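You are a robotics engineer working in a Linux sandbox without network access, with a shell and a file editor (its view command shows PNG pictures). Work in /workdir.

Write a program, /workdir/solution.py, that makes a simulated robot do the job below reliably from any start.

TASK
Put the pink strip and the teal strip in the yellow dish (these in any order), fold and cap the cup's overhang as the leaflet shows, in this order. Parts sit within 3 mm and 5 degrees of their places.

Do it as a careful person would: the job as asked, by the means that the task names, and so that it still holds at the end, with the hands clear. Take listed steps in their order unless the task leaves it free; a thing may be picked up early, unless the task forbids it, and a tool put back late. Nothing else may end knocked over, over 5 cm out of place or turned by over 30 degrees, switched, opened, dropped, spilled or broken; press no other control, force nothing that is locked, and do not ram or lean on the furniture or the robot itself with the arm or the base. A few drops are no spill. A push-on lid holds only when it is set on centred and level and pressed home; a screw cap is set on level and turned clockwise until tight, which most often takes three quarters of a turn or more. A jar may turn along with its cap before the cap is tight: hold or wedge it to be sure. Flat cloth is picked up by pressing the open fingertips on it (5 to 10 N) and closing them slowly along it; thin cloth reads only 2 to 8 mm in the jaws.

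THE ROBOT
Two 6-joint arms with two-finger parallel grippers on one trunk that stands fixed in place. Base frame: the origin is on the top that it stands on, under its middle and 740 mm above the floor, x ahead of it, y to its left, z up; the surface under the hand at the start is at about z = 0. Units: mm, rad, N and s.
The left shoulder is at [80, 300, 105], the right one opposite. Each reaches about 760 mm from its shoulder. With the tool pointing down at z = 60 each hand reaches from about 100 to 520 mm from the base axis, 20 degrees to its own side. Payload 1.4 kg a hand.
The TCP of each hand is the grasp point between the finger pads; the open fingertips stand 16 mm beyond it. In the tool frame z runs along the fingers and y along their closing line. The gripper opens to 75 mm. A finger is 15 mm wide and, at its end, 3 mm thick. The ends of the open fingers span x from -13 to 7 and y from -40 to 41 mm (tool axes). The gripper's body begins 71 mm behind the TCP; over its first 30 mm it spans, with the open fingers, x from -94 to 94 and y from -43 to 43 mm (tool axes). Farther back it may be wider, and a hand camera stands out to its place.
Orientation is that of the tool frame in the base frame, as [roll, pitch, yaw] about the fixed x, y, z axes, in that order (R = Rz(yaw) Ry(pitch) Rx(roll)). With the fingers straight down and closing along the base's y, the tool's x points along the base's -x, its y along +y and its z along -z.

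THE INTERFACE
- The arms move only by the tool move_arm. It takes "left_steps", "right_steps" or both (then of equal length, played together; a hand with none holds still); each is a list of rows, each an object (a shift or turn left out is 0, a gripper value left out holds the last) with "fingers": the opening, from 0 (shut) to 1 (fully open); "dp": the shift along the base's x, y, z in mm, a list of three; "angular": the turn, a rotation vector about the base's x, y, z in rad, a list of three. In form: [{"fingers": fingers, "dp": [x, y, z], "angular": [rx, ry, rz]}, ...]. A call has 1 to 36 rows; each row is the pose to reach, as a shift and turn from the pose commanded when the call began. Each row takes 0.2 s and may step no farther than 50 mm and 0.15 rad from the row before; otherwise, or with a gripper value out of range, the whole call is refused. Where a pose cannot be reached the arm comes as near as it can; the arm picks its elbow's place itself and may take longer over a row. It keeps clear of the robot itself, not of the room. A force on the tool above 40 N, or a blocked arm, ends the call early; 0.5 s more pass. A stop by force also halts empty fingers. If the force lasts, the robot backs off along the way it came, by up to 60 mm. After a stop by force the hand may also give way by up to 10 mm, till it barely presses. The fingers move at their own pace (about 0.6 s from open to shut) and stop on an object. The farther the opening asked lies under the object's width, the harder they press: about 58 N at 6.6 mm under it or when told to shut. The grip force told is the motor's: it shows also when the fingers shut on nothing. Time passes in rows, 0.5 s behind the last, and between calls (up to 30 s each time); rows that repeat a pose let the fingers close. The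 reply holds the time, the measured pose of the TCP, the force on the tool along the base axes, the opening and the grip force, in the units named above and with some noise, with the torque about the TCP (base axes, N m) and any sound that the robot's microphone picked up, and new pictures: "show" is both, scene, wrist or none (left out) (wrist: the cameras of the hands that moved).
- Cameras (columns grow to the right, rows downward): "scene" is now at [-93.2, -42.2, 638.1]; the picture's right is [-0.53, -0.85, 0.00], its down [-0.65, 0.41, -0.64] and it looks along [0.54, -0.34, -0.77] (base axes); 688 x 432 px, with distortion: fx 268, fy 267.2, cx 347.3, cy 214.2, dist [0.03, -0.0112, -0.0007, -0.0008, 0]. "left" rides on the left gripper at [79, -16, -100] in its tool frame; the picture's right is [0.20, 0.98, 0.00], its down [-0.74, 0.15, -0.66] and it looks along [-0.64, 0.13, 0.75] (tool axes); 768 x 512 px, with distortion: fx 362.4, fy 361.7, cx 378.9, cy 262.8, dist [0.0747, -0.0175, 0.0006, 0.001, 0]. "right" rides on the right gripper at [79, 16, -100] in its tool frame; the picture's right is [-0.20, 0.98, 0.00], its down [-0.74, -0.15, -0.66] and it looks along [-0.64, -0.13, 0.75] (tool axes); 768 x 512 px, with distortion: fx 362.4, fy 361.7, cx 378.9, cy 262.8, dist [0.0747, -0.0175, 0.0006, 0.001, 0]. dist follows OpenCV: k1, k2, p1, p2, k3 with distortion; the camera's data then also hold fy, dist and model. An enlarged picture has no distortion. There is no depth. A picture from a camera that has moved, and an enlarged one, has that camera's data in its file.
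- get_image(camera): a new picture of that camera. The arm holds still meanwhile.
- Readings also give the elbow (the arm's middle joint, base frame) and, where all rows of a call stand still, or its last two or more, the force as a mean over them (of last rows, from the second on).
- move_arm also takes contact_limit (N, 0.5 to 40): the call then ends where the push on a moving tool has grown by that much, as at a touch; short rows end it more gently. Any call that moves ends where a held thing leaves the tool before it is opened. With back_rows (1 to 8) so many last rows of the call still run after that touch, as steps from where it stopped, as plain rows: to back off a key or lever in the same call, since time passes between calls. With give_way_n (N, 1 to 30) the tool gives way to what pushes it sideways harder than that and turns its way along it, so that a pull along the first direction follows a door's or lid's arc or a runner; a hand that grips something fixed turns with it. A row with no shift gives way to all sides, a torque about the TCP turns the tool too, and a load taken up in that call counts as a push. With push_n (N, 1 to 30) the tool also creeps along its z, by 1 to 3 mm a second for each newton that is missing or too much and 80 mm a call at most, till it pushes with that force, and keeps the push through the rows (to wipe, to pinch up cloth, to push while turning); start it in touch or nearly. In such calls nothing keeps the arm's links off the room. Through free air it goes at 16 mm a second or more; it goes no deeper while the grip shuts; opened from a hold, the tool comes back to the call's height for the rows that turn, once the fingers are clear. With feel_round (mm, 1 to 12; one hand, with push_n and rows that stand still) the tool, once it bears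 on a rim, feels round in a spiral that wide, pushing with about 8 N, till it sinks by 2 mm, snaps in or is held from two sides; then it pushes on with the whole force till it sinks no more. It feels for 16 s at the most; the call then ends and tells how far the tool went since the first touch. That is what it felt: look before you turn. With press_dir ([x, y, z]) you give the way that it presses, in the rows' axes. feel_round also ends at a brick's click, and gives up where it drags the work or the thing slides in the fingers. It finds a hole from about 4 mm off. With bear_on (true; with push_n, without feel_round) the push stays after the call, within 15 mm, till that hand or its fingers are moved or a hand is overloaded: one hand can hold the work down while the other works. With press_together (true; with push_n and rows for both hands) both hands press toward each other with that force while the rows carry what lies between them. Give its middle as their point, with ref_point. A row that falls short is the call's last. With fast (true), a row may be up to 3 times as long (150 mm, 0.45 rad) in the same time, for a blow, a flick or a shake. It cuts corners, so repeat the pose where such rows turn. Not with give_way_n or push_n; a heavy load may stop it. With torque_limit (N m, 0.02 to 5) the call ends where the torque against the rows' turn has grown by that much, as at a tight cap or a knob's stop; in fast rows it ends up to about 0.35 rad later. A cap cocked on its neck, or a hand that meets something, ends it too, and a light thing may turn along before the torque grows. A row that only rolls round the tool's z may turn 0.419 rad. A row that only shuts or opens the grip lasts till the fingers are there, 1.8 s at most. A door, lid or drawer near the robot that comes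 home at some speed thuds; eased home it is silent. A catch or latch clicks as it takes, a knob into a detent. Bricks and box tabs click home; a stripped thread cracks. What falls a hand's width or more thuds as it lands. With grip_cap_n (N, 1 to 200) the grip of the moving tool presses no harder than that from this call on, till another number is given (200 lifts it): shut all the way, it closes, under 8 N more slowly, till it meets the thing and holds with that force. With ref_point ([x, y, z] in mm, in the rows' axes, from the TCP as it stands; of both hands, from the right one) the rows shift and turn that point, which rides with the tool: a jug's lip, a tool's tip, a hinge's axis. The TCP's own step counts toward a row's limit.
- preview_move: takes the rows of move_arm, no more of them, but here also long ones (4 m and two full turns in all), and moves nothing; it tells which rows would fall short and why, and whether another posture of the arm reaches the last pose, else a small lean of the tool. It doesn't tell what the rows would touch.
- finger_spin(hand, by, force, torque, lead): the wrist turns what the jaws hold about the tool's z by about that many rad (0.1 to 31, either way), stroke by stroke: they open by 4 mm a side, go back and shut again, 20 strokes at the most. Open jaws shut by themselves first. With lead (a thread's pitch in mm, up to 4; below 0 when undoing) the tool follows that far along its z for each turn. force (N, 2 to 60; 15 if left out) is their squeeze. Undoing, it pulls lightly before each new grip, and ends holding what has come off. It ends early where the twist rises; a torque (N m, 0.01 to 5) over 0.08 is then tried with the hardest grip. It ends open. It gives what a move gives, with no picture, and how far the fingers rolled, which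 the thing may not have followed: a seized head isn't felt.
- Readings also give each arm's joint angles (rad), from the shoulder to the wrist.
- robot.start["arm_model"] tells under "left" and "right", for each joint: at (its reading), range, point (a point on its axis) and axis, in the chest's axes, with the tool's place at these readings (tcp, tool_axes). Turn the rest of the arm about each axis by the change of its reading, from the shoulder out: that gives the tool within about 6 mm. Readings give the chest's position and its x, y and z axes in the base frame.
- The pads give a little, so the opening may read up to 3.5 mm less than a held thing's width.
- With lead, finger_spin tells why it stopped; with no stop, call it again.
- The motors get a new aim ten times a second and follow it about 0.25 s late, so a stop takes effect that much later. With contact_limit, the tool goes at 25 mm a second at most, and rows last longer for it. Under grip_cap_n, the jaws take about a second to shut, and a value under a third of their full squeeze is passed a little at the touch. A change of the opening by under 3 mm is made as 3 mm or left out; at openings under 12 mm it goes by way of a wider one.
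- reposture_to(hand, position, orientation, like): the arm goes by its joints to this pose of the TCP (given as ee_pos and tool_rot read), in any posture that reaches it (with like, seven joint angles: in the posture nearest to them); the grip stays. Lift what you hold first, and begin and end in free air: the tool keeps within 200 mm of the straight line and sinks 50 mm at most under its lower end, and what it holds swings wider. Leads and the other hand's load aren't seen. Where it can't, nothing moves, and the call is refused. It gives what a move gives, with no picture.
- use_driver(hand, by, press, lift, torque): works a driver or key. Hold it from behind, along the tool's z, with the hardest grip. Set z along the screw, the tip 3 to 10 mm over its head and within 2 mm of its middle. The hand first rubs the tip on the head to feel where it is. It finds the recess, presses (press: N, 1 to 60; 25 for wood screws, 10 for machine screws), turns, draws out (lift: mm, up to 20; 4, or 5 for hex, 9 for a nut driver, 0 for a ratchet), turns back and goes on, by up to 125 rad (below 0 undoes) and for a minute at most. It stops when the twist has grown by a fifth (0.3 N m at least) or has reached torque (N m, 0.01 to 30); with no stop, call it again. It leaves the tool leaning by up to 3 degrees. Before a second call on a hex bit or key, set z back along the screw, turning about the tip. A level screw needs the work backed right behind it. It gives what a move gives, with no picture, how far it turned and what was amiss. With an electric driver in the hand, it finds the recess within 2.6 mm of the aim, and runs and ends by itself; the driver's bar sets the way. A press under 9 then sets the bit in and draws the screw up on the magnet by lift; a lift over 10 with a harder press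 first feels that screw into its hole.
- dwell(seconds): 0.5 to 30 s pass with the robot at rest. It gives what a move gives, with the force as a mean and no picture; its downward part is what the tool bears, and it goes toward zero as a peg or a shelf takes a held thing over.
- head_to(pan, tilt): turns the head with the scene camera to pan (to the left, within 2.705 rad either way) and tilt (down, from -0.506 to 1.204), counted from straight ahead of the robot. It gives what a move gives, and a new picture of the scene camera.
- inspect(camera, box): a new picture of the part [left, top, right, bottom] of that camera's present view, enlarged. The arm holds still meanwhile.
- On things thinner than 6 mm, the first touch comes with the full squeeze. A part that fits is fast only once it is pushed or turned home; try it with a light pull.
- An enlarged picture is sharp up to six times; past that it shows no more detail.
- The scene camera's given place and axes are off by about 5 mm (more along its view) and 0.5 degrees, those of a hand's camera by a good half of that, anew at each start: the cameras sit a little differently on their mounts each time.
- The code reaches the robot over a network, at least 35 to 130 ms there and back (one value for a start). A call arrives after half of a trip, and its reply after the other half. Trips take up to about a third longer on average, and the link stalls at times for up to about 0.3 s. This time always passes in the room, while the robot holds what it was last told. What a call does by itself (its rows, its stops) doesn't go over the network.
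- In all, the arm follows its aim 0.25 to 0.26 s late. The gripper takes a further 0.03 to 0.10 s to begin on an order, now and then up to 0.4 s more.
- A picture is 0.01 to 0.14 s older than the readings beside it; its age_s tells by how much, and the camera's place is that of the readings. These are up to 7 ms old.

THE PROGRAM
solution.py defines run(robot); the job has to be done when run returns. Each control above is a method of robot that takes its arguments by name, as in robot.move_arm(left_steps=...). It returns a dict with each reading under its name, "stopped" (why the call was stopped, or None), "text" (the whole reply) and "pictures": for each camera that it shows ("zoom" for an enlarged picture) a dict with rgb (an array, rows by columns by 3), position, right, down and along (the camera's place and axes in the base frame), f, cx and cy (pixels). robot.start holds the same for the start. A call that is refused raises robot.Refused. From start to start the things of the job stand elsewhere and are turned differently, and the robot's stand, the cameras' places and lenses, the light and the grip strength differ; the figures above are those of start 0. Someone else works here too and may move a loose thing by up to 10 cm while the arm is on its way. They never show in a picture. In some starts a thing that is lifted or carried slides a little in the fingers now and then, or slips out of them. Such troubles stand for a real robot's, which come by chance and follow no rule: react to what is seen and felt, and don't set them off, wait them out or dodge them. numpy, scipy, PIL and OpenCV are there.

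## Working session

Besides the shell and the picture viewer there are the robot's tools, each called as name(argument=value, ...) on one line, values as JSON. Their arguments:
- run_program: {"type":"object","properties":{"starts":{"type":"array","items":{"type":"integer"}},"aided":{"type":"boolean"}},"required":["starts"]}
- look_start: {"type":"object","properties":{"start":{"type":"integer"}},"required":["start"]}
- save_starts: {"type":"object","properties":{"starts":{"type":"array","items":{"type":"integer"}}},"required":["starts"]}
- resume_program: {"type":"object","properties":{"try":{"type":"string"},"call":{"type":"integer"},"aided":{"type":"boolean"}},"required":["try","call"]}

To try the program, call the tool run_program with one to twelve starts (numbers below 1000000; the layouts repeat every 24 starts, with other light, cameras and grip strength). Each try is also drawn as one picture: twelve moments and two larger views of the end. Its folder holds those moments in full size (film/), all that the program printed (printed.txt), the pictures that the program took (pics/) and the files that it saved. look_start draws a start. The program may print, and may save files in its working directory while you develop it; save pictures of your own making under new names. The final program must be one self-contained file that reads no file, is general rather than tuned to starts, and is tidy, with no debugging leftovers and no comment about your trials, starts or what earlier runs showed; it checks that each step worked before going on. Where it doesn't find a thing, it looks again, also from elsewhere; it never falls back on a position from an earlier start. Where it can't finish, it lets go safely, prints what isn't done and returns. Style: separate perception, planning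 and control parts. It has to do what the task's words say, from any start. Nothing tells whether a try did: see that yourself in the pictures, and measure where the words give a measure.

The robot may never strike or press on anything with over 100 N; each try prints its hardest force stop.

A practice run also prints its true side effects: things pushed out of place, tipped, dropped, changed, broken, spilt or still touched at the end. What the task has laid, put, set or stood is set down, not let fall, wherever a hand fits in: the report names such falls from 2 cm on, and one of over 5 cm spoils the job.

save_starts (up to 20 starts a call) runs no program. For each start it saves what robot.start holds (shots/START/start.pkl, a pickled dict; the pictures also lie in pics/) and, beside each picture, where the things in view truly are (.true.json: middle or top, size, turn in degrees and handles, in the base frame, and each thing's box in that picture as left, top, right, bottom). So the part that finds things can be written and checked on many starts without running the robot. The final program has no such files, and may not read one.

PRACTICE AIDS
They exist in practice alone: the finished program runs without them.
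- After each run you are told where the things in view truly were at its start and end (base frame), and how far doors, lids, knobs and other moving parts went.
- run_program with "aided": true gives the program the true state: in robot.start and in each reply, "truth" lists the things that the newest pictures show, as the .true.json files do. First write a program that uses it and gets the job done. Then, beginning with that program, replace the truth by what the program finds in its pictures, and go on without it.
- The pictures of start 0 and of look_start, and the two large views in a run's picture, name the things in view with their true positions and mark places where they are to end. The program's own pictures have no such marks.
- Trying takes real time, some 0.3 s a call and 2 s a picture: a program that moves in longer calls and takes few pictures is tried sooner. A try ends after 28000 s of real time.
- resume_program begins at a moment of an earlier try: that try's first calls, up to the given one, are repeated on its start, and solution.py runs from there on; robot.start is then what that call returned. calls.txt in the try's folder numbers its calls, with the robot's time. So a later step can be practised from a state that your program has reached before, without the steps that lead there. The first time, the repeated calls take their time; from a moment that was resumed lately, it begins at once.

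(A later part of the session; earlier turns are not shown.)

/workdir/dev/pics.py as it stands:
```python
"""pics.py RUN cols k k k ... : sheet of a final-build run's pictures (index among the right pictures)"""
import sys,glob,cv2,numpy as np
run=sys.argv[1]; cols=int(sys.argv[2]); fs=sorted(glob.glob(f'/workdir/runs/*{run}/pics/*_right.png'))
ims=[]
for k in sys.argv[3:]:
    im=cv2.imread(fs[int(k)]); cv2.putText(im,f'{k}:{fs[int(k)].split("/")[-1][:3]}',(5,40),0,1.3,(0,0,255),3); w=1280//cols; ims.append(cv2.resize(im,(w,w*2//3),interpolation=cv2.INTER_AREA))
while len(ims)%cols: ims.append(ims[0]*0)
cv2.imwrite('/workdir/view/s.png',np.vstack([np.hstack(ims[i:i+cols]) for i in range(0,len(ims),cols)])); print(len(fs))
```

View /workdir/view/s.png

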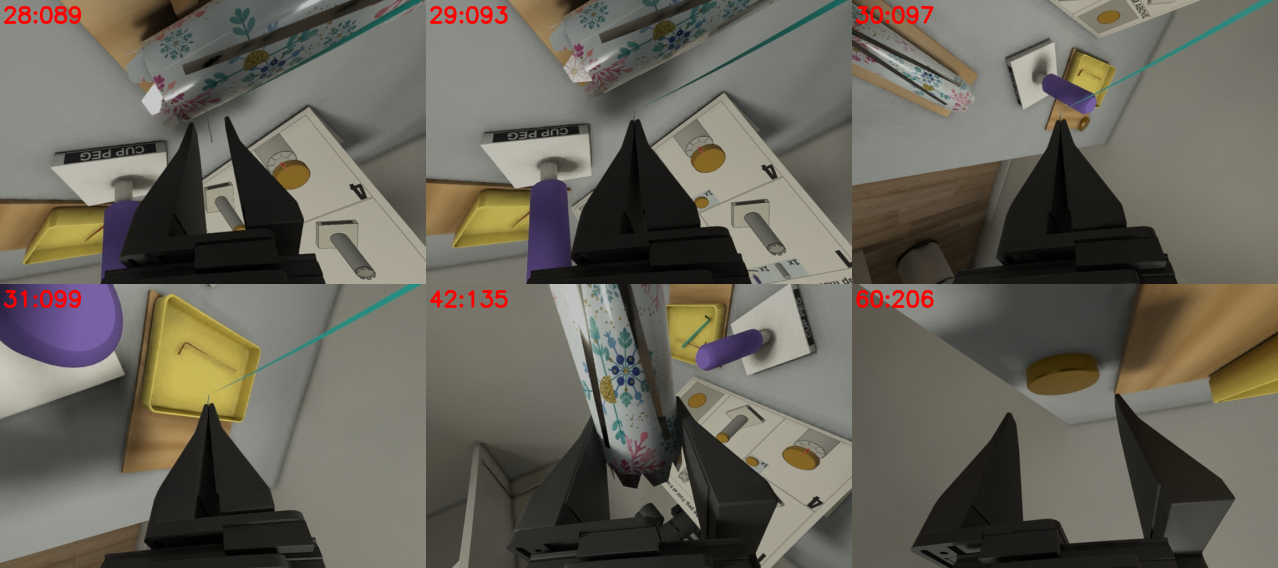

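run_program(starts=[281086,400488,282119,387472,182643,834588,500698,298449,795470,525266,429457,723018])

```text
start 281086: the program ran to its end; ended at 352 s after 150 calls; force stops 0; side effects: none; picture: runs/074_start281086/film.png
truly, at the start (base frame, mm): pink strip middle [228.0, -192.0, 84.0], turned -20.0 degrees; dish top [724.0, -127.0, 12.0], turned -13.0 degrees; teal strip middle [243.0, -164.0, 82.0], turned 173.0 degrees; purple cup peg middle [483.0, -107.0, 91.0], turned -4.0 degrees; slim cup middle [229.0, -179.0, 50.0], turned -104.0 degrees; gold foot cap middle [698.0, -280.0, 14.0], turned 135.0 degrees; fifth vinyl tab middle [312.0, -209.0, 73.0], turned to -4.0 degrees (shut 90.0, open 0.0); sixth vinyl tab middle [309.0, -223.0, 60.0], turned to -4.0 degrees (shut 90.0, open 0.0); fourth vinyl tab middle [316.0, -191.0, 73.0], turned to -4.0 degrees (shut 90.0, open 0.0); leaflet middle [409.0, 116.0, 133.0], turned -9.0 degrees; wooden cup rest middle [234.0, -180.0, 23.0], turned -14.0 degrees; small pine board middle [714.0, -172.0, 4.0], turned -13.0 degrees; yellow dish middle [724.0, -127.0, 23.0], turned -13.0 degrees
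truly, at the end (base frame, mm): pink strip middle [723.0, -144.0, 15.0], turned -43.0 degrees; dish top [724.0, -127.0, 12.0], turned -13.0 degrees; teal strip middle [706.0, -123.0, 26.0], turned 124.0 degrees; purple cup peg middle [483.0, -108.0, 91.0], turned -3.0 degrees; slim cup middle [483.0, -107.0, 113.0], turned -68.0 degrees; gold foot cap middle [483.0, -107.0, 195.0], turned 152.0 degrees; leaflet middle [409.0, 116.0, 133.0], turned -9.0 degrees; wooden cup rest middle [234.0, -181.0, 23.0], turned -14.0 degrees
truly, parts that move: fifth vinyl tab turns from 90 (shut) to 0 (open) degrees: -4 at the start, -4 to 90 on the way, 90 at the end; sixth vinyl tab turns from 90 (shut) to 0 (open) degrees: -4 at the start, -4 to 90 on the way, 90 at the end; fourth vinyl tab turns from 90 (shut) to 0 (open) degrees: -4 at the start, -4 to 90 on the way, 90 at the end; third vinyl tab turns from 90 (shut) to 0 (open) degrees: -4 at the start, -4 to 90 on the way, 90 at the end; seventh vinyl tab turns from 90 (shut) to 0 (open) degrees: -4 at the start, -4 to 90 on the way, 90 at the end; second vinyl tab turns from 90 (shut) to 0 (open) degrees: -4 at the start, -4 to 90 on the way, 90 at the end; eighth vinyl tab turns from 90 (shut) to 0 (open) degrees: -4 at the start, -4 to 90 on the way, 90 at the end; first vinyl tab turns from 90 (shut) to 0 (open) degrees: -4 at the start, -4 to 90 on the way, 90 at the end

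start 400488: the program ran to its end; ended at 359 s after 155 calls; force stops 0; side effects: none; picture: runs/074_start400488/film.png
truly, at the start (base frame, mm): pink strip middle [234.0, -199.0, 84.0], turned -21.0 degrees; dish top [731.0, -146.0, 12.0], turned -2.0 degrees; teal strip middle [250.0, -170.0, 82.0], turned 173.0 degrees; purple cup peg middle [489.0, -107.0, 91.0], turned 68.0 degrees; slim cup middle [235.0, -185.0, 50.0], turned -104.0 degrees; gold foot cap middle [670.0, -292.0, 14.0], turned 56.0 degrees; fourth vinyl tab middle [323.0, -198.0, 73.0], turned to -4.0 degrees (shut 90.0, open 0.0); leaflet middle [484.0, 127.0, 133.0], turned 11.0 degrees; wooden cup rest middle [240.0, -187.0, 23.0], turned -14.0 degrees; small pine board middle [729.0, -192.0, 4.0], turned -2.0 degrees; yellow dish middle [731.0, -146.0, 23.0], turned -2.0 degrees
truly, at the end (base frame, mm): pink strip middle [735.0, -158.0, 15.0], turned -36.0 degrees; dish top [731.0, -146.0, 12.0], turned -2.0 degrees; teal strip middle [701.0, -146.0, 26.0], turned 44.0 degrees; purple cup peg middle [489.0, -107.0, 91.0], turned 68.0 degrees; slim cup middle [490.0, -106.0, 113.0], turned -68.0 degrees; gold foot cap middle [490.0, -106.0, 195.0], turned 80.0 degrees; leaflet middle [484.0, 127.0, 133.0], turned 11.0 degrees; wooden cup rest middle [240.0, -187.0, 23.0], turned -14.0 degrees
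truly, parts that move: fourth vinyl tab turns from 90 (shut) to 0 (open) degrees: -4 at the start, -4 to 90 on the way, 89.8 at the end; fifth vinyl tab turns from 90 (shut) to 0 (open) degrees: -4 at the start, -4 to 90 on the way, 90 at the end; third vinyl tab turns from 90 (shut) to 0 (open) degrees: -4 at the start, -4 to 90 on the way, 90 at the end; sixth vinyl tab turns from 90 (shut) to 0 (open) degrees: -4 at the start, -4 to 90 on the way, 90 at the end; seventh vinyl tab turns from 90 (shut) to 0 (open) degrees: -4 at the start, -4 to 90 on the way, 90 at the end; eighth vinyl tab turns from 90 (shut) to 0 (open) degrees: -4 at the start, -4 to 90 on the way, 90 at the end; second vinyl tab turns from 90 (shut) to 0 (open) degrees: -4 at the start, -4 to 90 on the way, 90 at the end; first vinyl tab turns from 90 (shut) to 0 (open) degrees: -4 at the start, -4 to 90 on the way, 90 at the end

start 282119: the program ran to its end; ended at 399 s after 165 calls; force stops 0; side effects: none; picture: runs/074_start282119/film.png
truly, at the start (base frame, mm): pink strip middle [228.0, -177.0, 84.0], turned 3.0 degrees; dish top [756.0, -115.0, 12.0], turned -22.0 degrees; teal strip middle [230.0, -145.0, 82.0], turned -164.0 degrees; purple cup peg middle [483.0, -79.0, 91.0], turned 5.0 degrees; slim cup middle [223.0, -165.0, 50.0], turned -80.0 degrees; gold foot cap middle [749.0, -277.0, 14.0], turned -71.0 degrees; sixth vinyl tab middle [314.0, -173.0, 60.0], turned to -4.0 degrees (shut 90.0, open 0.0); leaflet middle [458.0, 157.0, 133.0], turned 12.0 degrees; fifth vinyl tab middle [312.0, -159.0, 73.0], turned to -4.0 degrees (shut 90.0, open 0.0); fourth vinyl tab middle [308.0, -140.0, 73.0], turned to -4.0 degrees (shut 90.0, open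 0.0); first vinyl tab middle [308.0, -140.0, 27.0], turned to -4.0 degrees (shut 90.0, open 0.0); wooden cup rest middle [229.0, -164.0, 23.0], turned 10.0 degrees; small pine board middle [739.0, -158.0, 4.0], turned -22.0 degrees; yellow dish middle [756.0, -115.0, 23.0], turned -22.0 degrees
truly, at the end (base frame, mm): pink strip middle [743.0, -155.0, 15.0], turned -34.0 degrees; dish top [756.0, -115.0, 12.0], turned -22.0 degrees; teal strip middle [733.0, -105.0, 26.0], turned 114.0 degrees; purple cup peg middle [483.0, -79.0, 91.0], turned 5.0 degrees; slim cup middle [483.0, -79.0, 113.0], turned -63.0 degrees; gold foot cap middle [483.0, -79.0, 195.0], turned -43.0 degrees; leaflet middle [458.0, 157.0, 133.0], turned 12.0 degrees; wooden cup rest middle [229.0, -163.0, 23.0], turned 10.0 degrees
truly, parts that move: sixth vinyl tab turns from 90 (shut) to 0 (open) degrees: -4 at the start, -4 to 90 on the way, 90 at the end; fifth vinyl tab turns from 90 (shut) to 0 (open) degrees: -4 at the start, -4 to 90 on the way, 90 at the end; fourth vinyl tab turns from 90 (shut) to 0 (open) degrees: -4 at the start, -4 to 90 on the way, 89.6 at the end; first vinyl tab turns from 90 (shut) to 0 (open) degrees: -4 at the start, -4 to 90 on the way, 90 at the end; third vinyl tab turns from 90 (shut) to 0 (open) degrees: -4 at the start, -4 to 90 on the way, 90 at the end; seventh vinyl tab turns from 90 (shut) to 0 (open) degrees: -4 at the start, -4 to 90 on the way, 90 at the end; second vinyl tab turns from 90 (shut) to 0 (open) degrees: -4 at the start, -4 to 90 on the way, 90 at the end; eighth vinyl tab turns from 90 (shut) to 0 (open) degrees: -4 at the start, -4 to 90 on the way, 90 at the end

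start 387472: the program ran to its end; ended at 412 s after 171 calls; force stops 0; side effects: none; picture: runs/074_start387472/film.png
truly, at the start (base frame, mm): pink strip middle [232.0, -188.0, 84.0], turned -3.0 degrees; dish top [697.0, -123.0, 12.0], turned -9.0 degrees; teal strip middle [237.0, -156.0, 82.0], turned -169.0 degrees; purple cup peg middle [470.0, -139.0, 91.0], turned 24.0 degrees; slim cup middle [228.0, -175.0, 50.0], turned -86.0 degrees; gold foot cap middle [755.0, -263.0, 14.0], turned -9.0 degrees; fifth vinyl tab middle [317.0, -178.0, 73.0], turned to -4.0 degrees (shut 90.0, open 0.0); fourth vinyl tab middle [315.0, -159.0, 73.0], turned to -4.0 degrees (shut 90.0, open 0.0); eighth vinyl tab middle [317.0, -178.0, 27.0], turned to -4.0 degrees (shut 90.0, open 0.0); leaflet middle [428.0, 138.0, 133.0], turned 10.0 degrees; first vinyl tab middle [315.0, -159.0, 27.0], turned to -4.0 degrees (shut 90.0, open 0.0); wooden cup rest middle [234.0, -175.0, 23.0], turned 4.0 degrees; small pine board middle [690.0, -168.0, 4.0], turned -9.0 degrees; yellow dish middle [697.0, -123.0, 23.0], turned -9.0 degrees
truly, at the end (base frame, mm): pink strip middle [698.0, -127.0, 15.0], turned -30.0 degrees; dish top [697.0, -123.0, 12.0], turned -9.0 degrees; teal strip middle [677.0, -116.0, 26.0], turned 129.0 degrees; purple cup peg middle [470.0, -139.0, 91.0], turned 24.0 degrees; slim cup middle [471.0, -138.0, 113.0], turned -66.0 degrees; gold foot cap middle [471.0, -138.0, 195.0], turned 17.0 degrees; leaflet middle [428.0, 138.0, 133.0], turned 10.0 degrees; wooden cup rest middle [234.0, -175.0, 23.0], turned 4.0 degrees
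truly, parts that move: fifth vinyl tab turns from 90 (shut) to 0 (open) degrees: -4 at the start, -4 to 90 on the way, 90 at the end; fourth vinyl tab turns from 90 (shut) to 0 (open) degrees: -4 at the start, -4 to 90 on the way, 89.6 at the end; eighth vinyl tab turns from 90 (shut) to 0 (open) degrees: -4 at the start, -4 to 90 on the way, 90 at the end; first vinyl tab turns from 90 (shut) to 0 (open) degrees: -4 at the start, -4 to 90 on the way, 90 at the end; sixth vinyl tab turns from 90 (shut) to 0 (open) degrees: -4 at the start, -4 to 90 on the way, 90 at the end; third vinyl tab turns from 90 (shut) to 0 (open) degrees: -4 at the start, -4 to 90 on the way, 90 at the end; seventh vinyl tab turns from 90 (shut) to 0 (open) degrees: -4 at the start, -4 to 90 on the way, 90 at the end; second vinyl tab turns from 90 (shut) to 0 (open) degrees: -4 at the start, -4 to 90 on the way, 90 at the end

start 182643: the program ran to its end; ended at 395 s after 164 calls; force stops 0; side effects: none; picture: runs/074_start182643/film.png
truly, at the start (base frame, mm): pink strip middle [226.0, -212.0, 84.0], turned -3.0 degrees; dish top [749.0, -147.0, 12.0], turned -23.0 degrees; teal strip middle [232.0, -180.0, 82.0], turned -169.0 degrees; purple cup peg middle [471.0, -140.0, 91.0], turned 114.0 degrees; slim cup middle [223.0, -199.0, 50.0], turned -86.0 degrees; gold foot cap middle [749.0, -289.0, 14.0], turned -146.0 degrees; fifth vinyl tab middle [311.0, -203.0, 73.0], turned to -4.0 degrees (shut 90.0, open 0.0); eighth vinyl tab middle [311.0, -203.0, 27.0], turned to -4.0 degrees (shut 90.0, open 0.0); leaflet middle [391.0, 144.0, 133.0], turned 14.0 degrees; first vinyl tab middle [310.0, -184.0, 27.0], turned to -4.0 degrees (shut 90.0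, open 0.0); wooden cup rest middle [228.0, -199.0, 23.0], turned 4.0 degrees; small pine board middle [731.0, -189.0, 4.0], turned -23.0 degrees; yellow dish middle [749.0, -147.0, 23.0], turned -23.0 degrees
truly, at the end (base frame, mm): pink strip middle [734.0, -185.0, 15.0], turned -33.0 degrees; dish top [749.0, -147.0, 12.0], turned -23.0 degrees; teal strip middle [723.0, -135.0, 26.0], turned 112.0 degrees; purple cup peg middle [471.0, -140.0, 91.0], turned 114.0 degrees; slim cup middle [470.0, -140.0, 113.0], turned -68.0 degrees; gold foot cap middle [470.0, -140.0, 195.0], turned -140.0 degrees; leaflet middle [391.0, 144.0, 133.0], turned 14.0 degrees; wooden cup rest middle [228.0, -199.0, 23.0], turned 4.0 degrees
truly, parts that move: fifth vinyl tab turns from 90 (shut) to 0 (open) degrees: -4 at the start, -4 to 90 on the way, 90 at the end; eighth vinyl tab turns from 90 (shut) to 0 (open) degrees: -4 at the start, -4 to 90 on the way, 90 at the end; first vinyl tab turns from 90 (shut) to 0 (open) degrees: -4 at the start, -4 to 90 on the way, 90 at the end; fourth vinyl tab turns from 90 (shut) to 0 (open) degrees: -4 at the start, -4 to 90 on the way, 90 at the end; third vinyl tab turns from 90 (shut) to 0 (open) degrees: -4 at the start, -4 to 90 on the way, 90 at the end; sixth vinyl tab turns from 90 (shut) to 0 (open) degrees: -4 at the start, -4 to 90 on the way, 90 at the end; seventh vinyl tab turns from 90 (shut) to 0 (open) degrees: -4 at the start, -4 to 90 on the way, 90 at the end; second vinyl tab turns from 90 (shut) to 0 (open) degrees: -4 at the start, -4 to 90 on the way, 90 at the end

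start 834588: the program ran to its end; ended at 415 s after 171 calls; force stops 0; side effects: none; picture: runs/074_start834588/film.png
truly, at the start (base frame, mm): dish top [675.0, -120.0, 12.0], turned 12.0 degrees; purple cup peg middle [475.0, -161.0, 91.0], turned -93.0 degrees; slim cup middle [267.0, -195.0, 50.0], turned -103.0 degrees; gold foot cap middle [755.0, -275.0, 14.0], turned 90.0 degrees; fifth vinyl tab middle [350.0, -224.0, 73.0], turned to -4.0 degrees (shut 90.0, open 0.0); sixth vinyl tab middle [347.0, -237.0, 60.0], turned to -4.0 degrees (shut 90.0, open 0.0); fourth vinyl tab middle [354.0, -205.0, 73.0], turned to -4.0 degrees (shut 90.0, open 0.0); seventh vinyl tab middle [347.0, -237.0, 41.0], turned to -4.0 degrees (shut 90.0, open 0.0); third vinyl tab middle [357.0, -192.0, 60.0], turned to -4.0 degrees (shut 90.0, open 0.0); eighth vinyl tab middle [350.0, -224.0, 27.0], turned to -4.0 degrees (shut 90.0, open 0.0); second vinyl tab middle [357.0, -192.0, 41.0], turned to -4.0 degrees (shut 90.0, open 0.0); first vinyl tab middle [354.0, -205.0, 27.0], turned to -4.0 degrees (shut 90.0, open 0.0); wooden cup rest middle [272.0, -196.0, 23.0], turned -13.0 degrees; leaflet middle [585.0, 144.0, 133.0], turned -15.0 degrees; small pine board middle [684.0, -165.0, 4.0], turned 12.0 degrees; yellow dish middle [675.0, -120.0, 23.0], turned 12.0 degrees
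truly, at the end (base frame, mm): pink strip middle [685.0, -101.0, 15.0], turned -13.0 degrees; dish top [675.0, -120.0, 12.0], turned 12.0 degrees; teal strip middle [660.0, -126.0, 26.0], turned 46.0 degrees; purple cup peg middle [475.0, -161.0, 91.0], turned -93.0 degrees; slim cup middle [475.0, -160.0, 113.0], turned -70.0 degrees; gold foot cap middle [475.0, -160.0, 195.0], turned 135.0 degrees; leaflet middle [585.0, 144.0, 133.0], turned -15.0 degrees; wooden cup rest middle [272.0, -195.0, 23.0], turned -13.0 degrees
truly, parts that move: fifth vinyl tab turns from 90 (shut) to 0 (open) degrees: -4 at the start, -4 to 90 on the way, 90 at the end; sixth vinyl tab turns from 90 (shut) to 0 (open) degrees: -4 at the start, -4 to 90 on the way, 90 at the end; fourth vinyl tab turns from 90 (shut) to 0 (open) degrees: -4 at the start, -4 to 90 on the way, 90 at the end; seventh vinyl tab turns from 90 (shut) to 0 (open) degrees: -4 at the start, -4 to 90 on the way, 90 at the end; third vinyl tab turns from 90 (shut) to 0 (open) degrees: -4 at the start, -4 to 90 on the way, 90 at the end; eighth vinyl tab turns from 90 (shut) to 0 (open) degrees: -4 at the start, -4 to 90 on the way, 90 at the end; second vinyl tab turns from 90 (shut) to 0 (open) degrees: -4 at the start, -4 to 90 on the way, 90 at the end; first vinyl tab turns from 90 (shut) to 0 (open) degrees: -4 at the start, -4 to 90 on the way, 90 at the end

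start 500698: the program ran to its end; ended at 345 s after 151 calls; force stops 0; side effects: none; picture: runs/074_start500698/film.png
truly, at the start (base frame, mm): pink strip middle [191.0, -161.0, 84.0], turned -15.0 degrees; dish top [655.0, -109.0, 12.0], turned 8.0 degrees; teal strip middle [203.0, -132.0, 82.0], turned 178.0 degrees; purple cup peg middle [428.0, -164.0, 91.0], turned -148.0 degrees; slim cup middle [190.0, -148.0, 50.0], turned -98.0 degrees; gold foot cap middle [616.0, -254.0, 14.0], turned 37.0 degrees; leaflet middle [391.0, 138.0, 133.0], turned 8.0 degrees; fifth vinyl tab middle [276.0, -170.0, 73.0], turned to -4.0 degrees (shut 90.0, open 0.0); fourth vinyl tab middle [279.0, -151.0, 73.0], turned to -4.0 degrees (shut 90.0, open 0.0); eighth vinyl tab middle [276.0, -170.0, 27.0], turned to -4.0 degrees (shut 90.0, open 0.0); first vinyl tab middle [279.0, -151.0, 27.0], turned to -4.0 degrees (shut 90.0, open 0.0); wooden cup rest middle [196.0, -149.0, 23.0], turned -8.0 degrees; small pine board middle [661.0, -155.0, 4.0], turned 8.0 degrees; yellow dish middle [655.0, -109.0, 23.0], turned 8.0 degrees
truly, at the end (base frame, mm): pink strip middle [659.0, -95.0, 15.0], turned -5.0 degrees; dish top [655.0, -109.0, 12.0], turned 8.0 degrees; teal strip middle [641.0, -112.0, 25.0], turned 42.0 degrees; purple cup peg middle [454.0, -108.0, 91.0], turned -149.0 degrees; slim cup middle [455.0, -107.0, 113.0], turned -64.0 degrees; gold foot cap middle [455.0, -107.0, 195.0], turned 59.0 degrees; leaflet middle [391.0, 138.0, 133.0], turned 8.0 degrees; wooden cup rest middle [195.0, -149.0, 23.0], turned -8.0 degrees; yellow dish middle [655.0, -109.0, 23.0], turned 8.0 degrees
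truly, parts that move: fifth vinyl tab turns from 90 (shut) to 0 (open) degrees: -4 at the start, -4 to 90 on the way, 89.6 at the end; fourth vinyl tab turns from 90 (shut) to 0 (open) degrees: -4 at the start, -4 to 90 on the way, 89.7 at the end; eighth vinyl tab turns from 90 (shut) to 0 (open) degrees: -4 at the start, -4 to 90 on the way, 90 at the end; first vinyl tab turns from 90 (shut) to 0 (open) degrees: -4 at the start, -4 to 90 on the way, 90 at the end; sixth vinyl tab turns from 90 (shut) to 0 (open) degrees: -4 at the start, -4 to 90 on the way, 90 at the end; third vinyl tab turns from 90 (shut) to 0 (open) degrees: -4 at the start, -4 to 90 on the way, 90 at the end; seventh vinyl tab turns from 90 (shut) to 0 (open) degrees: -4 at the start, -4 to 90 on the way, 90 at the end; second vinyl tab turns from 90 (shut) to 0 (open) degrees: -4 at the start, -4 to 90 on the way, 90 at the end

start 298449: the program ran to its end; ended at 421 s after 169 calls; force stops 0; side effects: none; picture: runs/074_start298449/film.png
truly, at the start (base frame, mm): pink strip middle [217.0, -169.0, 84.0], turned -8.0 degrees; dish top [742.0, -128.0, 12.0], turned -5.0 degrees; teal strip middle [226.0, -138.0, 82.0], turned -175.0 degrees; purple cup peg middle [477.0, -128.0, 91.0], turned -64.0 degrees; slim cup middle [215.0, -156.0, 50.0], turned -91.0 degrees; gold foot cap middle [804.0, -291.0, 14.0], turned -38.0 degrees; sixth vinyl tab middle [302.0, -181.0, 60.0], turned to -4.0 degrees (shut 90.0, open 0.0); fifth vinyl tab middle [302.0, -167.0, 73.0], turned to -4.0 degrees (shut 90.0, open 0.0); fourth vinyl tab middle [303.0, -148.0, 73.0], turned to -4.0 degrees (shut 90.0, open 0.0); eighth vinyl tab middle [302.0, -167.0, 27.0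], turned to -4.0 degrees (shut 90.0, open 0.0); first vinyl tab middle [303.0, -148.0, 27.0], turned to -4.0 degrees (shut 90.0, open 0.0); second vinyl tab middle [303.0, -134.0, 41.0], turned to -4.0 degrees (shut 90.0, open 0.0); leaflet middle [530.0, 131.0, 133.0], turned -1.0 degrees; wooden cup rest middle [220.0, -156.0, 23.0], turned -1.0 degrees; small pine board middle [738.0, -174.0, 4.0], turned -5.0 degrees; yellow dish middle [742.0, -128.0, 23.0], turned -5.0 degrees
truly, at the end (base frame, mm): pink strip middle [737.0, -150.0, 15.0], turned -29.0 degrees; dish top [742.0, -128.0, 12.0], turned -5.0 degrees; teal strip middle [708.0, -130.0, 27.0], turned 129.0 degrees; purple cup peg middle [477.0, -128.0, 91.0], turned -64.0 degrees; slim cup middle [477.0, -128.0, 113.0], turned -70.0 degrees; gold foot cap middle [477.0, -128.0, 195.0], turned -32.0 degrees; leaflet middle [530.0, 131.0, 133.0], turned -1.0 degrees; wooden cup rest middle [220.0, -156.0, 23.0], turned -2.0 degrees
truly, parts that move: sixth vinyl tab turns from 90 (shut) to 0 (open) degrees: -4 at the start, -4 to 90 on the way, 90 at the end; fifth vinyl tab turns from 90 (shut) to 0 (open) degrees: -4 at the start, -4 to 90 on the way, 89.8 at the end; fourth vinyl tab turns from 90 (shut) to 0 (open) degrees: -4 at the start, -4 to 90 on the way, 89.7 at the end; eighth vinyl tab turns from 90 (shut) to 0 (open) degrees: -4 at the start, -4 to 90 on the way, 90 at the end; first vinyl tab turns from 90 (shut) to 0 (open) degrees: -4 at the start, -4 to 90 on the way, 90 at the end; second vinyl tab turns from 90 (shut) to 0 (open) degrees: -4 at the start, -4 to 90 on the way, 90 at the end; third vinyl tab turns from 90 (shut) to 0 (open) degrees: -4 at the start, -4 to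 90 on the way, 90 at the end; seventh vinyl tab turns from 90 (shut) to 0 (open) degrees: -4 at the start, -4 to 90 on the way, 90 at the end

start 795470: the program ran to its end; ended at 367 s after 152 calls; force stops 0; side effects: none; picture: runs/074_start795470/film.png
truly, at the start (base frame, mm): pink strip middle [206.0, -190.0, 84.0], turned -19.0 degrees; dish top [750.0, -134.0, 12.0], turned -22.0 degrees; teal strip middle [220.0, -162.0, 82.0], turned 175.0 degrees; purple cup peg middle [470.0, -142.0, 91.0], turned -60.0 degrees; slim cup middle [206.0, -177.0, 50.0], turned -102.0 degrees; gold foot cap middle [650.0, -227.0, 14.0], turned -7.0 degrees; fifth vinyl tab middle [290.0, -205.0, 73.0], turned to -4.0 degrees (shut 90.0, open 0.0); fourth vinyl tab middle [294.0, -186.0, 73.0], turned to -4.0 degrees (shut 90.0, open 0.0); leaflet middle [508.0, 162.0, 133.0], turned 8.0 degrees; wooden cup rest middle [211.0, -178.0, 23.0], turned -12.0 degrees; small pine board middle [733.0, -176.0, 4.0], turned -22.0 degrees; yellow dish middle [750.0, -134.0, 23.0], turned -22.0 degrees
truly, at the end (base frame, mm): pink strip middle [743.0, -161.0, 15.0], turned -33.0 degrees; dish top [750.0, -134.0, 12.0], turned -22.0 degrees; teal strip middle [729.0, -121.0, 26.0], turned 113.0 degrees; purple cup peg middle [470.0, -142.0, 91.0], turned -60.0 degrees; slim cup middle [470.0, -142.0, 113.0], turned -70.0 degrees; gold foot cap middle [471.0, -142.0, 196.0], turned 7.0 degrees; leaflet middle [508.0, 162.0, 133.0], turned 8.0 degrees; wooden cup rest middle [211.0, -179.0, 23.0], turned -12.0 degrees
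truly, parts that move: fifth vinyl tab turns from 90 (shut) to 0 (open) degrees: -4 at the start, -4 to 90 on the way, 90 at the end; fourth vinyl tab turns from 90 (shut) to 0 (open) degrees: -4 at the start, -4 to 90 on the way, 90 at the end; third vinyl tab turns from 90 (shut) to 0 (open) degrees: -4 at the start, -4 to 90 on the way, 90 at the end; sixth vinyl tab turns from 90 (shut) to 0 (open) degrees: -4 at the start, -4 to 90 on the way, 90 at the end; seventh vinyl tab turns from 90 (shut) to 0 (open) degrees: -4 at the start, -4 to 90 on the way, 90 at the end; eighth vinyl tab turns from 90 (shut) to 0 (open) degrees: -4 at the start, -4 to 90 on the way, 90 at the end; first vinyl tab turns from 90 (shut) to 0 (open) degrees: -4 at the start, -4 to 90 on the way, 90 at the end; second vinyl tab turns from 90 (shut) to 0 (open) degrees: -4 at the start, -4 to 90 on the way, 90 at the end

start 525266: the program ran to its end; ended at 360 s after 160 calls; force stops 0; side effects: none; picture: runs/074_start525266/film.png
truly, at the start (base frame, mm): pink strip middle [249.0, -175.0, 84.0], turned -3.0 degrees; dish top [677.0, -150.0, 12.0], turned -6.0 degrees; teal strip middle [255.0, -143.0, 82.0], turned -170.0 degrees; purple cup peg middle [456.0, -167.0, 91.0], turned -72.0 degrees; slim cup middle [246.0, -162.0, 50.0], turned -86.0 degrees; gold foot cap middle [592.0, -289.0, 14.0], turned -179.0 degrees; leaflet middle [410.0, 157.0, 133.0], turned 15.0 degrees; fourth vinyl tab middle [333.0, -147.0, 73.0], turned to -4.0 degrees (shut 90.0, open 0.0); wooden cup rest middle [251.0, -161.0, 23.0], turned 4.0 degrees; small pine board middle [672.0, -195.0, 4.0], turned -6.0 degrees; yellow dish middle [677.0, -150.0, 23.0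], turned -6.0 degrees
truly, at the end (base frame, mm): pink strip middle [686.0, -126.0, 15.0], turned -7.0 degrees; dish top [677.0, -150.0, 12.0], turned -6.0 degrees; teal strip middle [672.0, -154.0, 25.0], turned 32.0 degrees; purple cup peg middle [456.0, -167.0, 91.0], turned -72.0 degrees; slim cup middle [457.0, -168.0, 113.0], turned -71.0 degrees; gold foot cap middle [457.0, -168.0, 195.0], turned -162.0 degrees; leaflet middle [410.0, 157.0, 133.0], turned 15.0 degrees; wooden cup rest middle [251.0, -161.0, 23.0], turned 4.0 degrees
truly, parts that move: fourth vinyl tab turns from 90 (shut) to 0 (open) degrees: -4 at the start, -4 to 90 on the way, 90 at the end; fifth vinyl tab turns from 90 (shut) to 0 (open) degrees: -4 at the start, -4 to 90 on the way, 90 at the end; sixth vinyl tab turns from 90 (shut) to 0 (open) degrees: -4 at the start, -4 to 90 on the way, 90 at the end; third vinyl tab turns from 90 (shut) to 0 (open) degrees: -4 at the start, -4 to 90 on the way, 90 at the end; seventh vinyl tab turns from 90 (shut) to 0 (open) degrees: -4 at the start, -4 to 90 on the way, 90 at the end; eighth vinyl tab turns from 90 (shut) to 0 (open) degrees: -4 at the start, -4 to 90 on the way, 90 at the end; second vinyl tab turns from 90 (shut) to 0 (open) degrees: -4 at the start, -4 to 90 on the way, 90 at the end; first vinyl tab turns from 90 (shut) to 0 (open) degrees: -4 at the start, -4 to 90 on the way, 90 at the end

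start 429457: the program ran to its end; ended at 358 s after 152 calls; force stops 0; side effects: none; picture: runs/074_start429457/film.png
truly, at the start (base frame, mm): pink strip middle [212.0, -198.0, 84.0], turned -10.0 degrees; dish top [656.0, -134.0, 12.0], turned 23.0 degrees; teal strip middle [222.0, -167.0, 82.0], turned -176.0 degrees; purple cup peg middle [455.0, -161.0, 91.0], turned -88.0 degrees; slim cup middle [210.0, -185.0, 50.0], turned -93.0 degrees; gold foot cap middle [709.0, -284.0, 14.0], turned 63.0 degrees; fourth vinyl tab middle [299.0, -180.0, 73.0], turned to -4.0 degrees (shut 90.0, open 0.0); leaflet middle [504.0, 175.0, 133.0], turned 8.0 degrees; wooden cup rest middle [216.0, -185.0, 23.0], turned -3.0 degrees; yellow dish middle [656.0, -134.0, 23.0], turned 23.0 degrees; small pine board middle [685.0, -170.0, 4.0], turned 7.0 degrees
truly, at the end (base frame, mm): pink strip middle [671.0, -123.0, 23.0], turned -15.0 degrees; dish top [656.0, -134.0, 12.0], turned 23.0 degrees; teal strip middle [661.0, -141.0, 24.0], turned 47.0 degrees; purple cup peg middle [455.0, -161.0, 91.0], turned -88.0 degrees; slim cup middle [455.0, -161.0, 113.0], turned -76.0 degrees; gold foot cap middle [455.0, -161.0, 195.0], turned 77.0 degrees; leaflet middle [504.0, 175.0, 133.0], turned 8.0 degrees; wooden cup rest middle [216.0, -185.0, 23.0], turned -3.0 degrees
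truly, parts that move: fourth vinyl tab turns from 90 (shut) to 0 (open) degrees: -4 at the start, -4 to 90 on the way, 90 at the end; third vinyl tab turns from 90 (shut) to 0 (open) degrees: -4 at the start, -4 to 90 on the way, 90 at the end; fifth vinyl tab turns from 90 (shut) to 0 (open) degrees: -4 at the start, -4 to 90 on the way, 90 at the end; sixth vinyl tab turns from 90 (shut) to 0 (open) degrees: -4 at the start, -4 to 90 on the way, 90 at the end; seventh vinyl tab turns from 90 (shut) to 0 (open) degrees: -4 at the start, -4 to 90 on the way, 90 at the end; second vinyl tab turns from 90 (shut) to 0 (open) degrees: -4 at the start, -4 to 90 on the way, 90 at the end; eighth vinyl tab turns from 90 (shut) to 0 (open) degrees: -4 at the start, -4 to 90 on the way, 90 at the end; first vinyl tab turns from 90 (shut) to 0 (open) degrees: -4 at the start, -4 to 90 on the way, 90 at the end

start 723018: the program ran to its end; ended at 365 s after 154 calls; force stops 0; side effects: none; picture: runs/074_start723018/film.png
truly, at the start (base frame, mm): pink strip middle [240.0, -224.0, 84.0], turned -15.0 degrees; dish top [660.0, -110.0, 12.0], turned 98.0 degrees; teal strip middle [252.0, -194.0, 82.0], turned 178.0 degrees; purple cup peg middle [474.0, -175.0, 91.0], turned -46.0 degrees; slim cup middle [239.0, -210.0, 50.0], turned -98.0 degrees; gold foot cap middle [606.0, -292.0, 11.0], turned 98.0 degrees; fourth vinyl tab middle [327.0, -214.0, 73.0], turned to -4.0 degrees (shut 90.0, open 0.0); wooden cup rest middle [244.0, -211.0, 23.0], turned -8.0 degrees; leaflet middle [535.0, 121.0, 133.0], turned 1.0 degrees; yellow dish middle [660.0, -110.0, 23.0], turned 98.0 degrees; small pine board middle [690.0, -162.0, 4.0],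 turned 0.0 degrees
truly, at the end (base frame, mm): pink strip middle [663.0, -124.0, 15.0], turned -57.0 degrees; dish top [660.0, -110.0, 12.0], turned 98.0 degrees; teal strip middle [676.0, -111.0, 26.0], turned 90.0 degrees; purple cup peg middle [474.0, -175.0, 91.0], turned -46.0 degrees; slim cup middle [474.0, -175.0, 113.0], turned -72.0 degrees; gold foot cap middle [474.0, -175.0, 195.0], turned 86.0 degrees; leaflet middle [535.0, 121.0, 133.0], turned 1.0 degrees; wooden cup rest middle [244.0, -211.0, 23.0], turned -8.0 degrees; yellow dish middle [660.0, -110.0, 23.0], turned 98.0 degrees
truly, parts that move: fourth vinyl tab turns from 90 (shut) to 0 (open) degrees: -4 at the start, -4 to 90 on the way, 90 at the end; third vinyl tab turns from 90 (shut) to 0 (open) degrees: -4 at the start, -4 to 90 on the way, 90 at the end; fifth vinyl tab turns from 90 (shut) to 0 (open) degrees: -4 at the start, -4 to 90 on the way, 90 at the end; sixth vinyl tab turns from 90 (shut) to 0 (open) degrees: -4 at the start, -4 to 90 on the way, 90 at the end; seventh vinyl tab turns from 90 (shut) to 0 (open) degrees: -4 at the start, -4 to 90 on the way, 90 at the end; first vinyl tab turns from 90 (shut) to 0 (open) degrees: -4 at the start, -4 to 90 on the way, 90 at the end; eighth vinyl tab turns from 90 (shut) to 0 (open) degrees: -4 at the start, -4 to 90 on the way, 90 at the end; second vinyl tab turns from 90 (shut) to 0 (open) degrees: -4 at the start, -4 to 90 on the way, 90 at the end
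```

```bash
cd /workdir && for d in runs/074_*; do echo -n "$(cat $d/printed.txt | wc -c) "; done; echo; cmp solution.py exp/solution_073.py && echo "same file"; python dev/pics.py 074_start429457 3 14 15 25 26 44 45
```

```text
0 0 0 0 0 0 0 0 0 0 0 0 
same file
56
```

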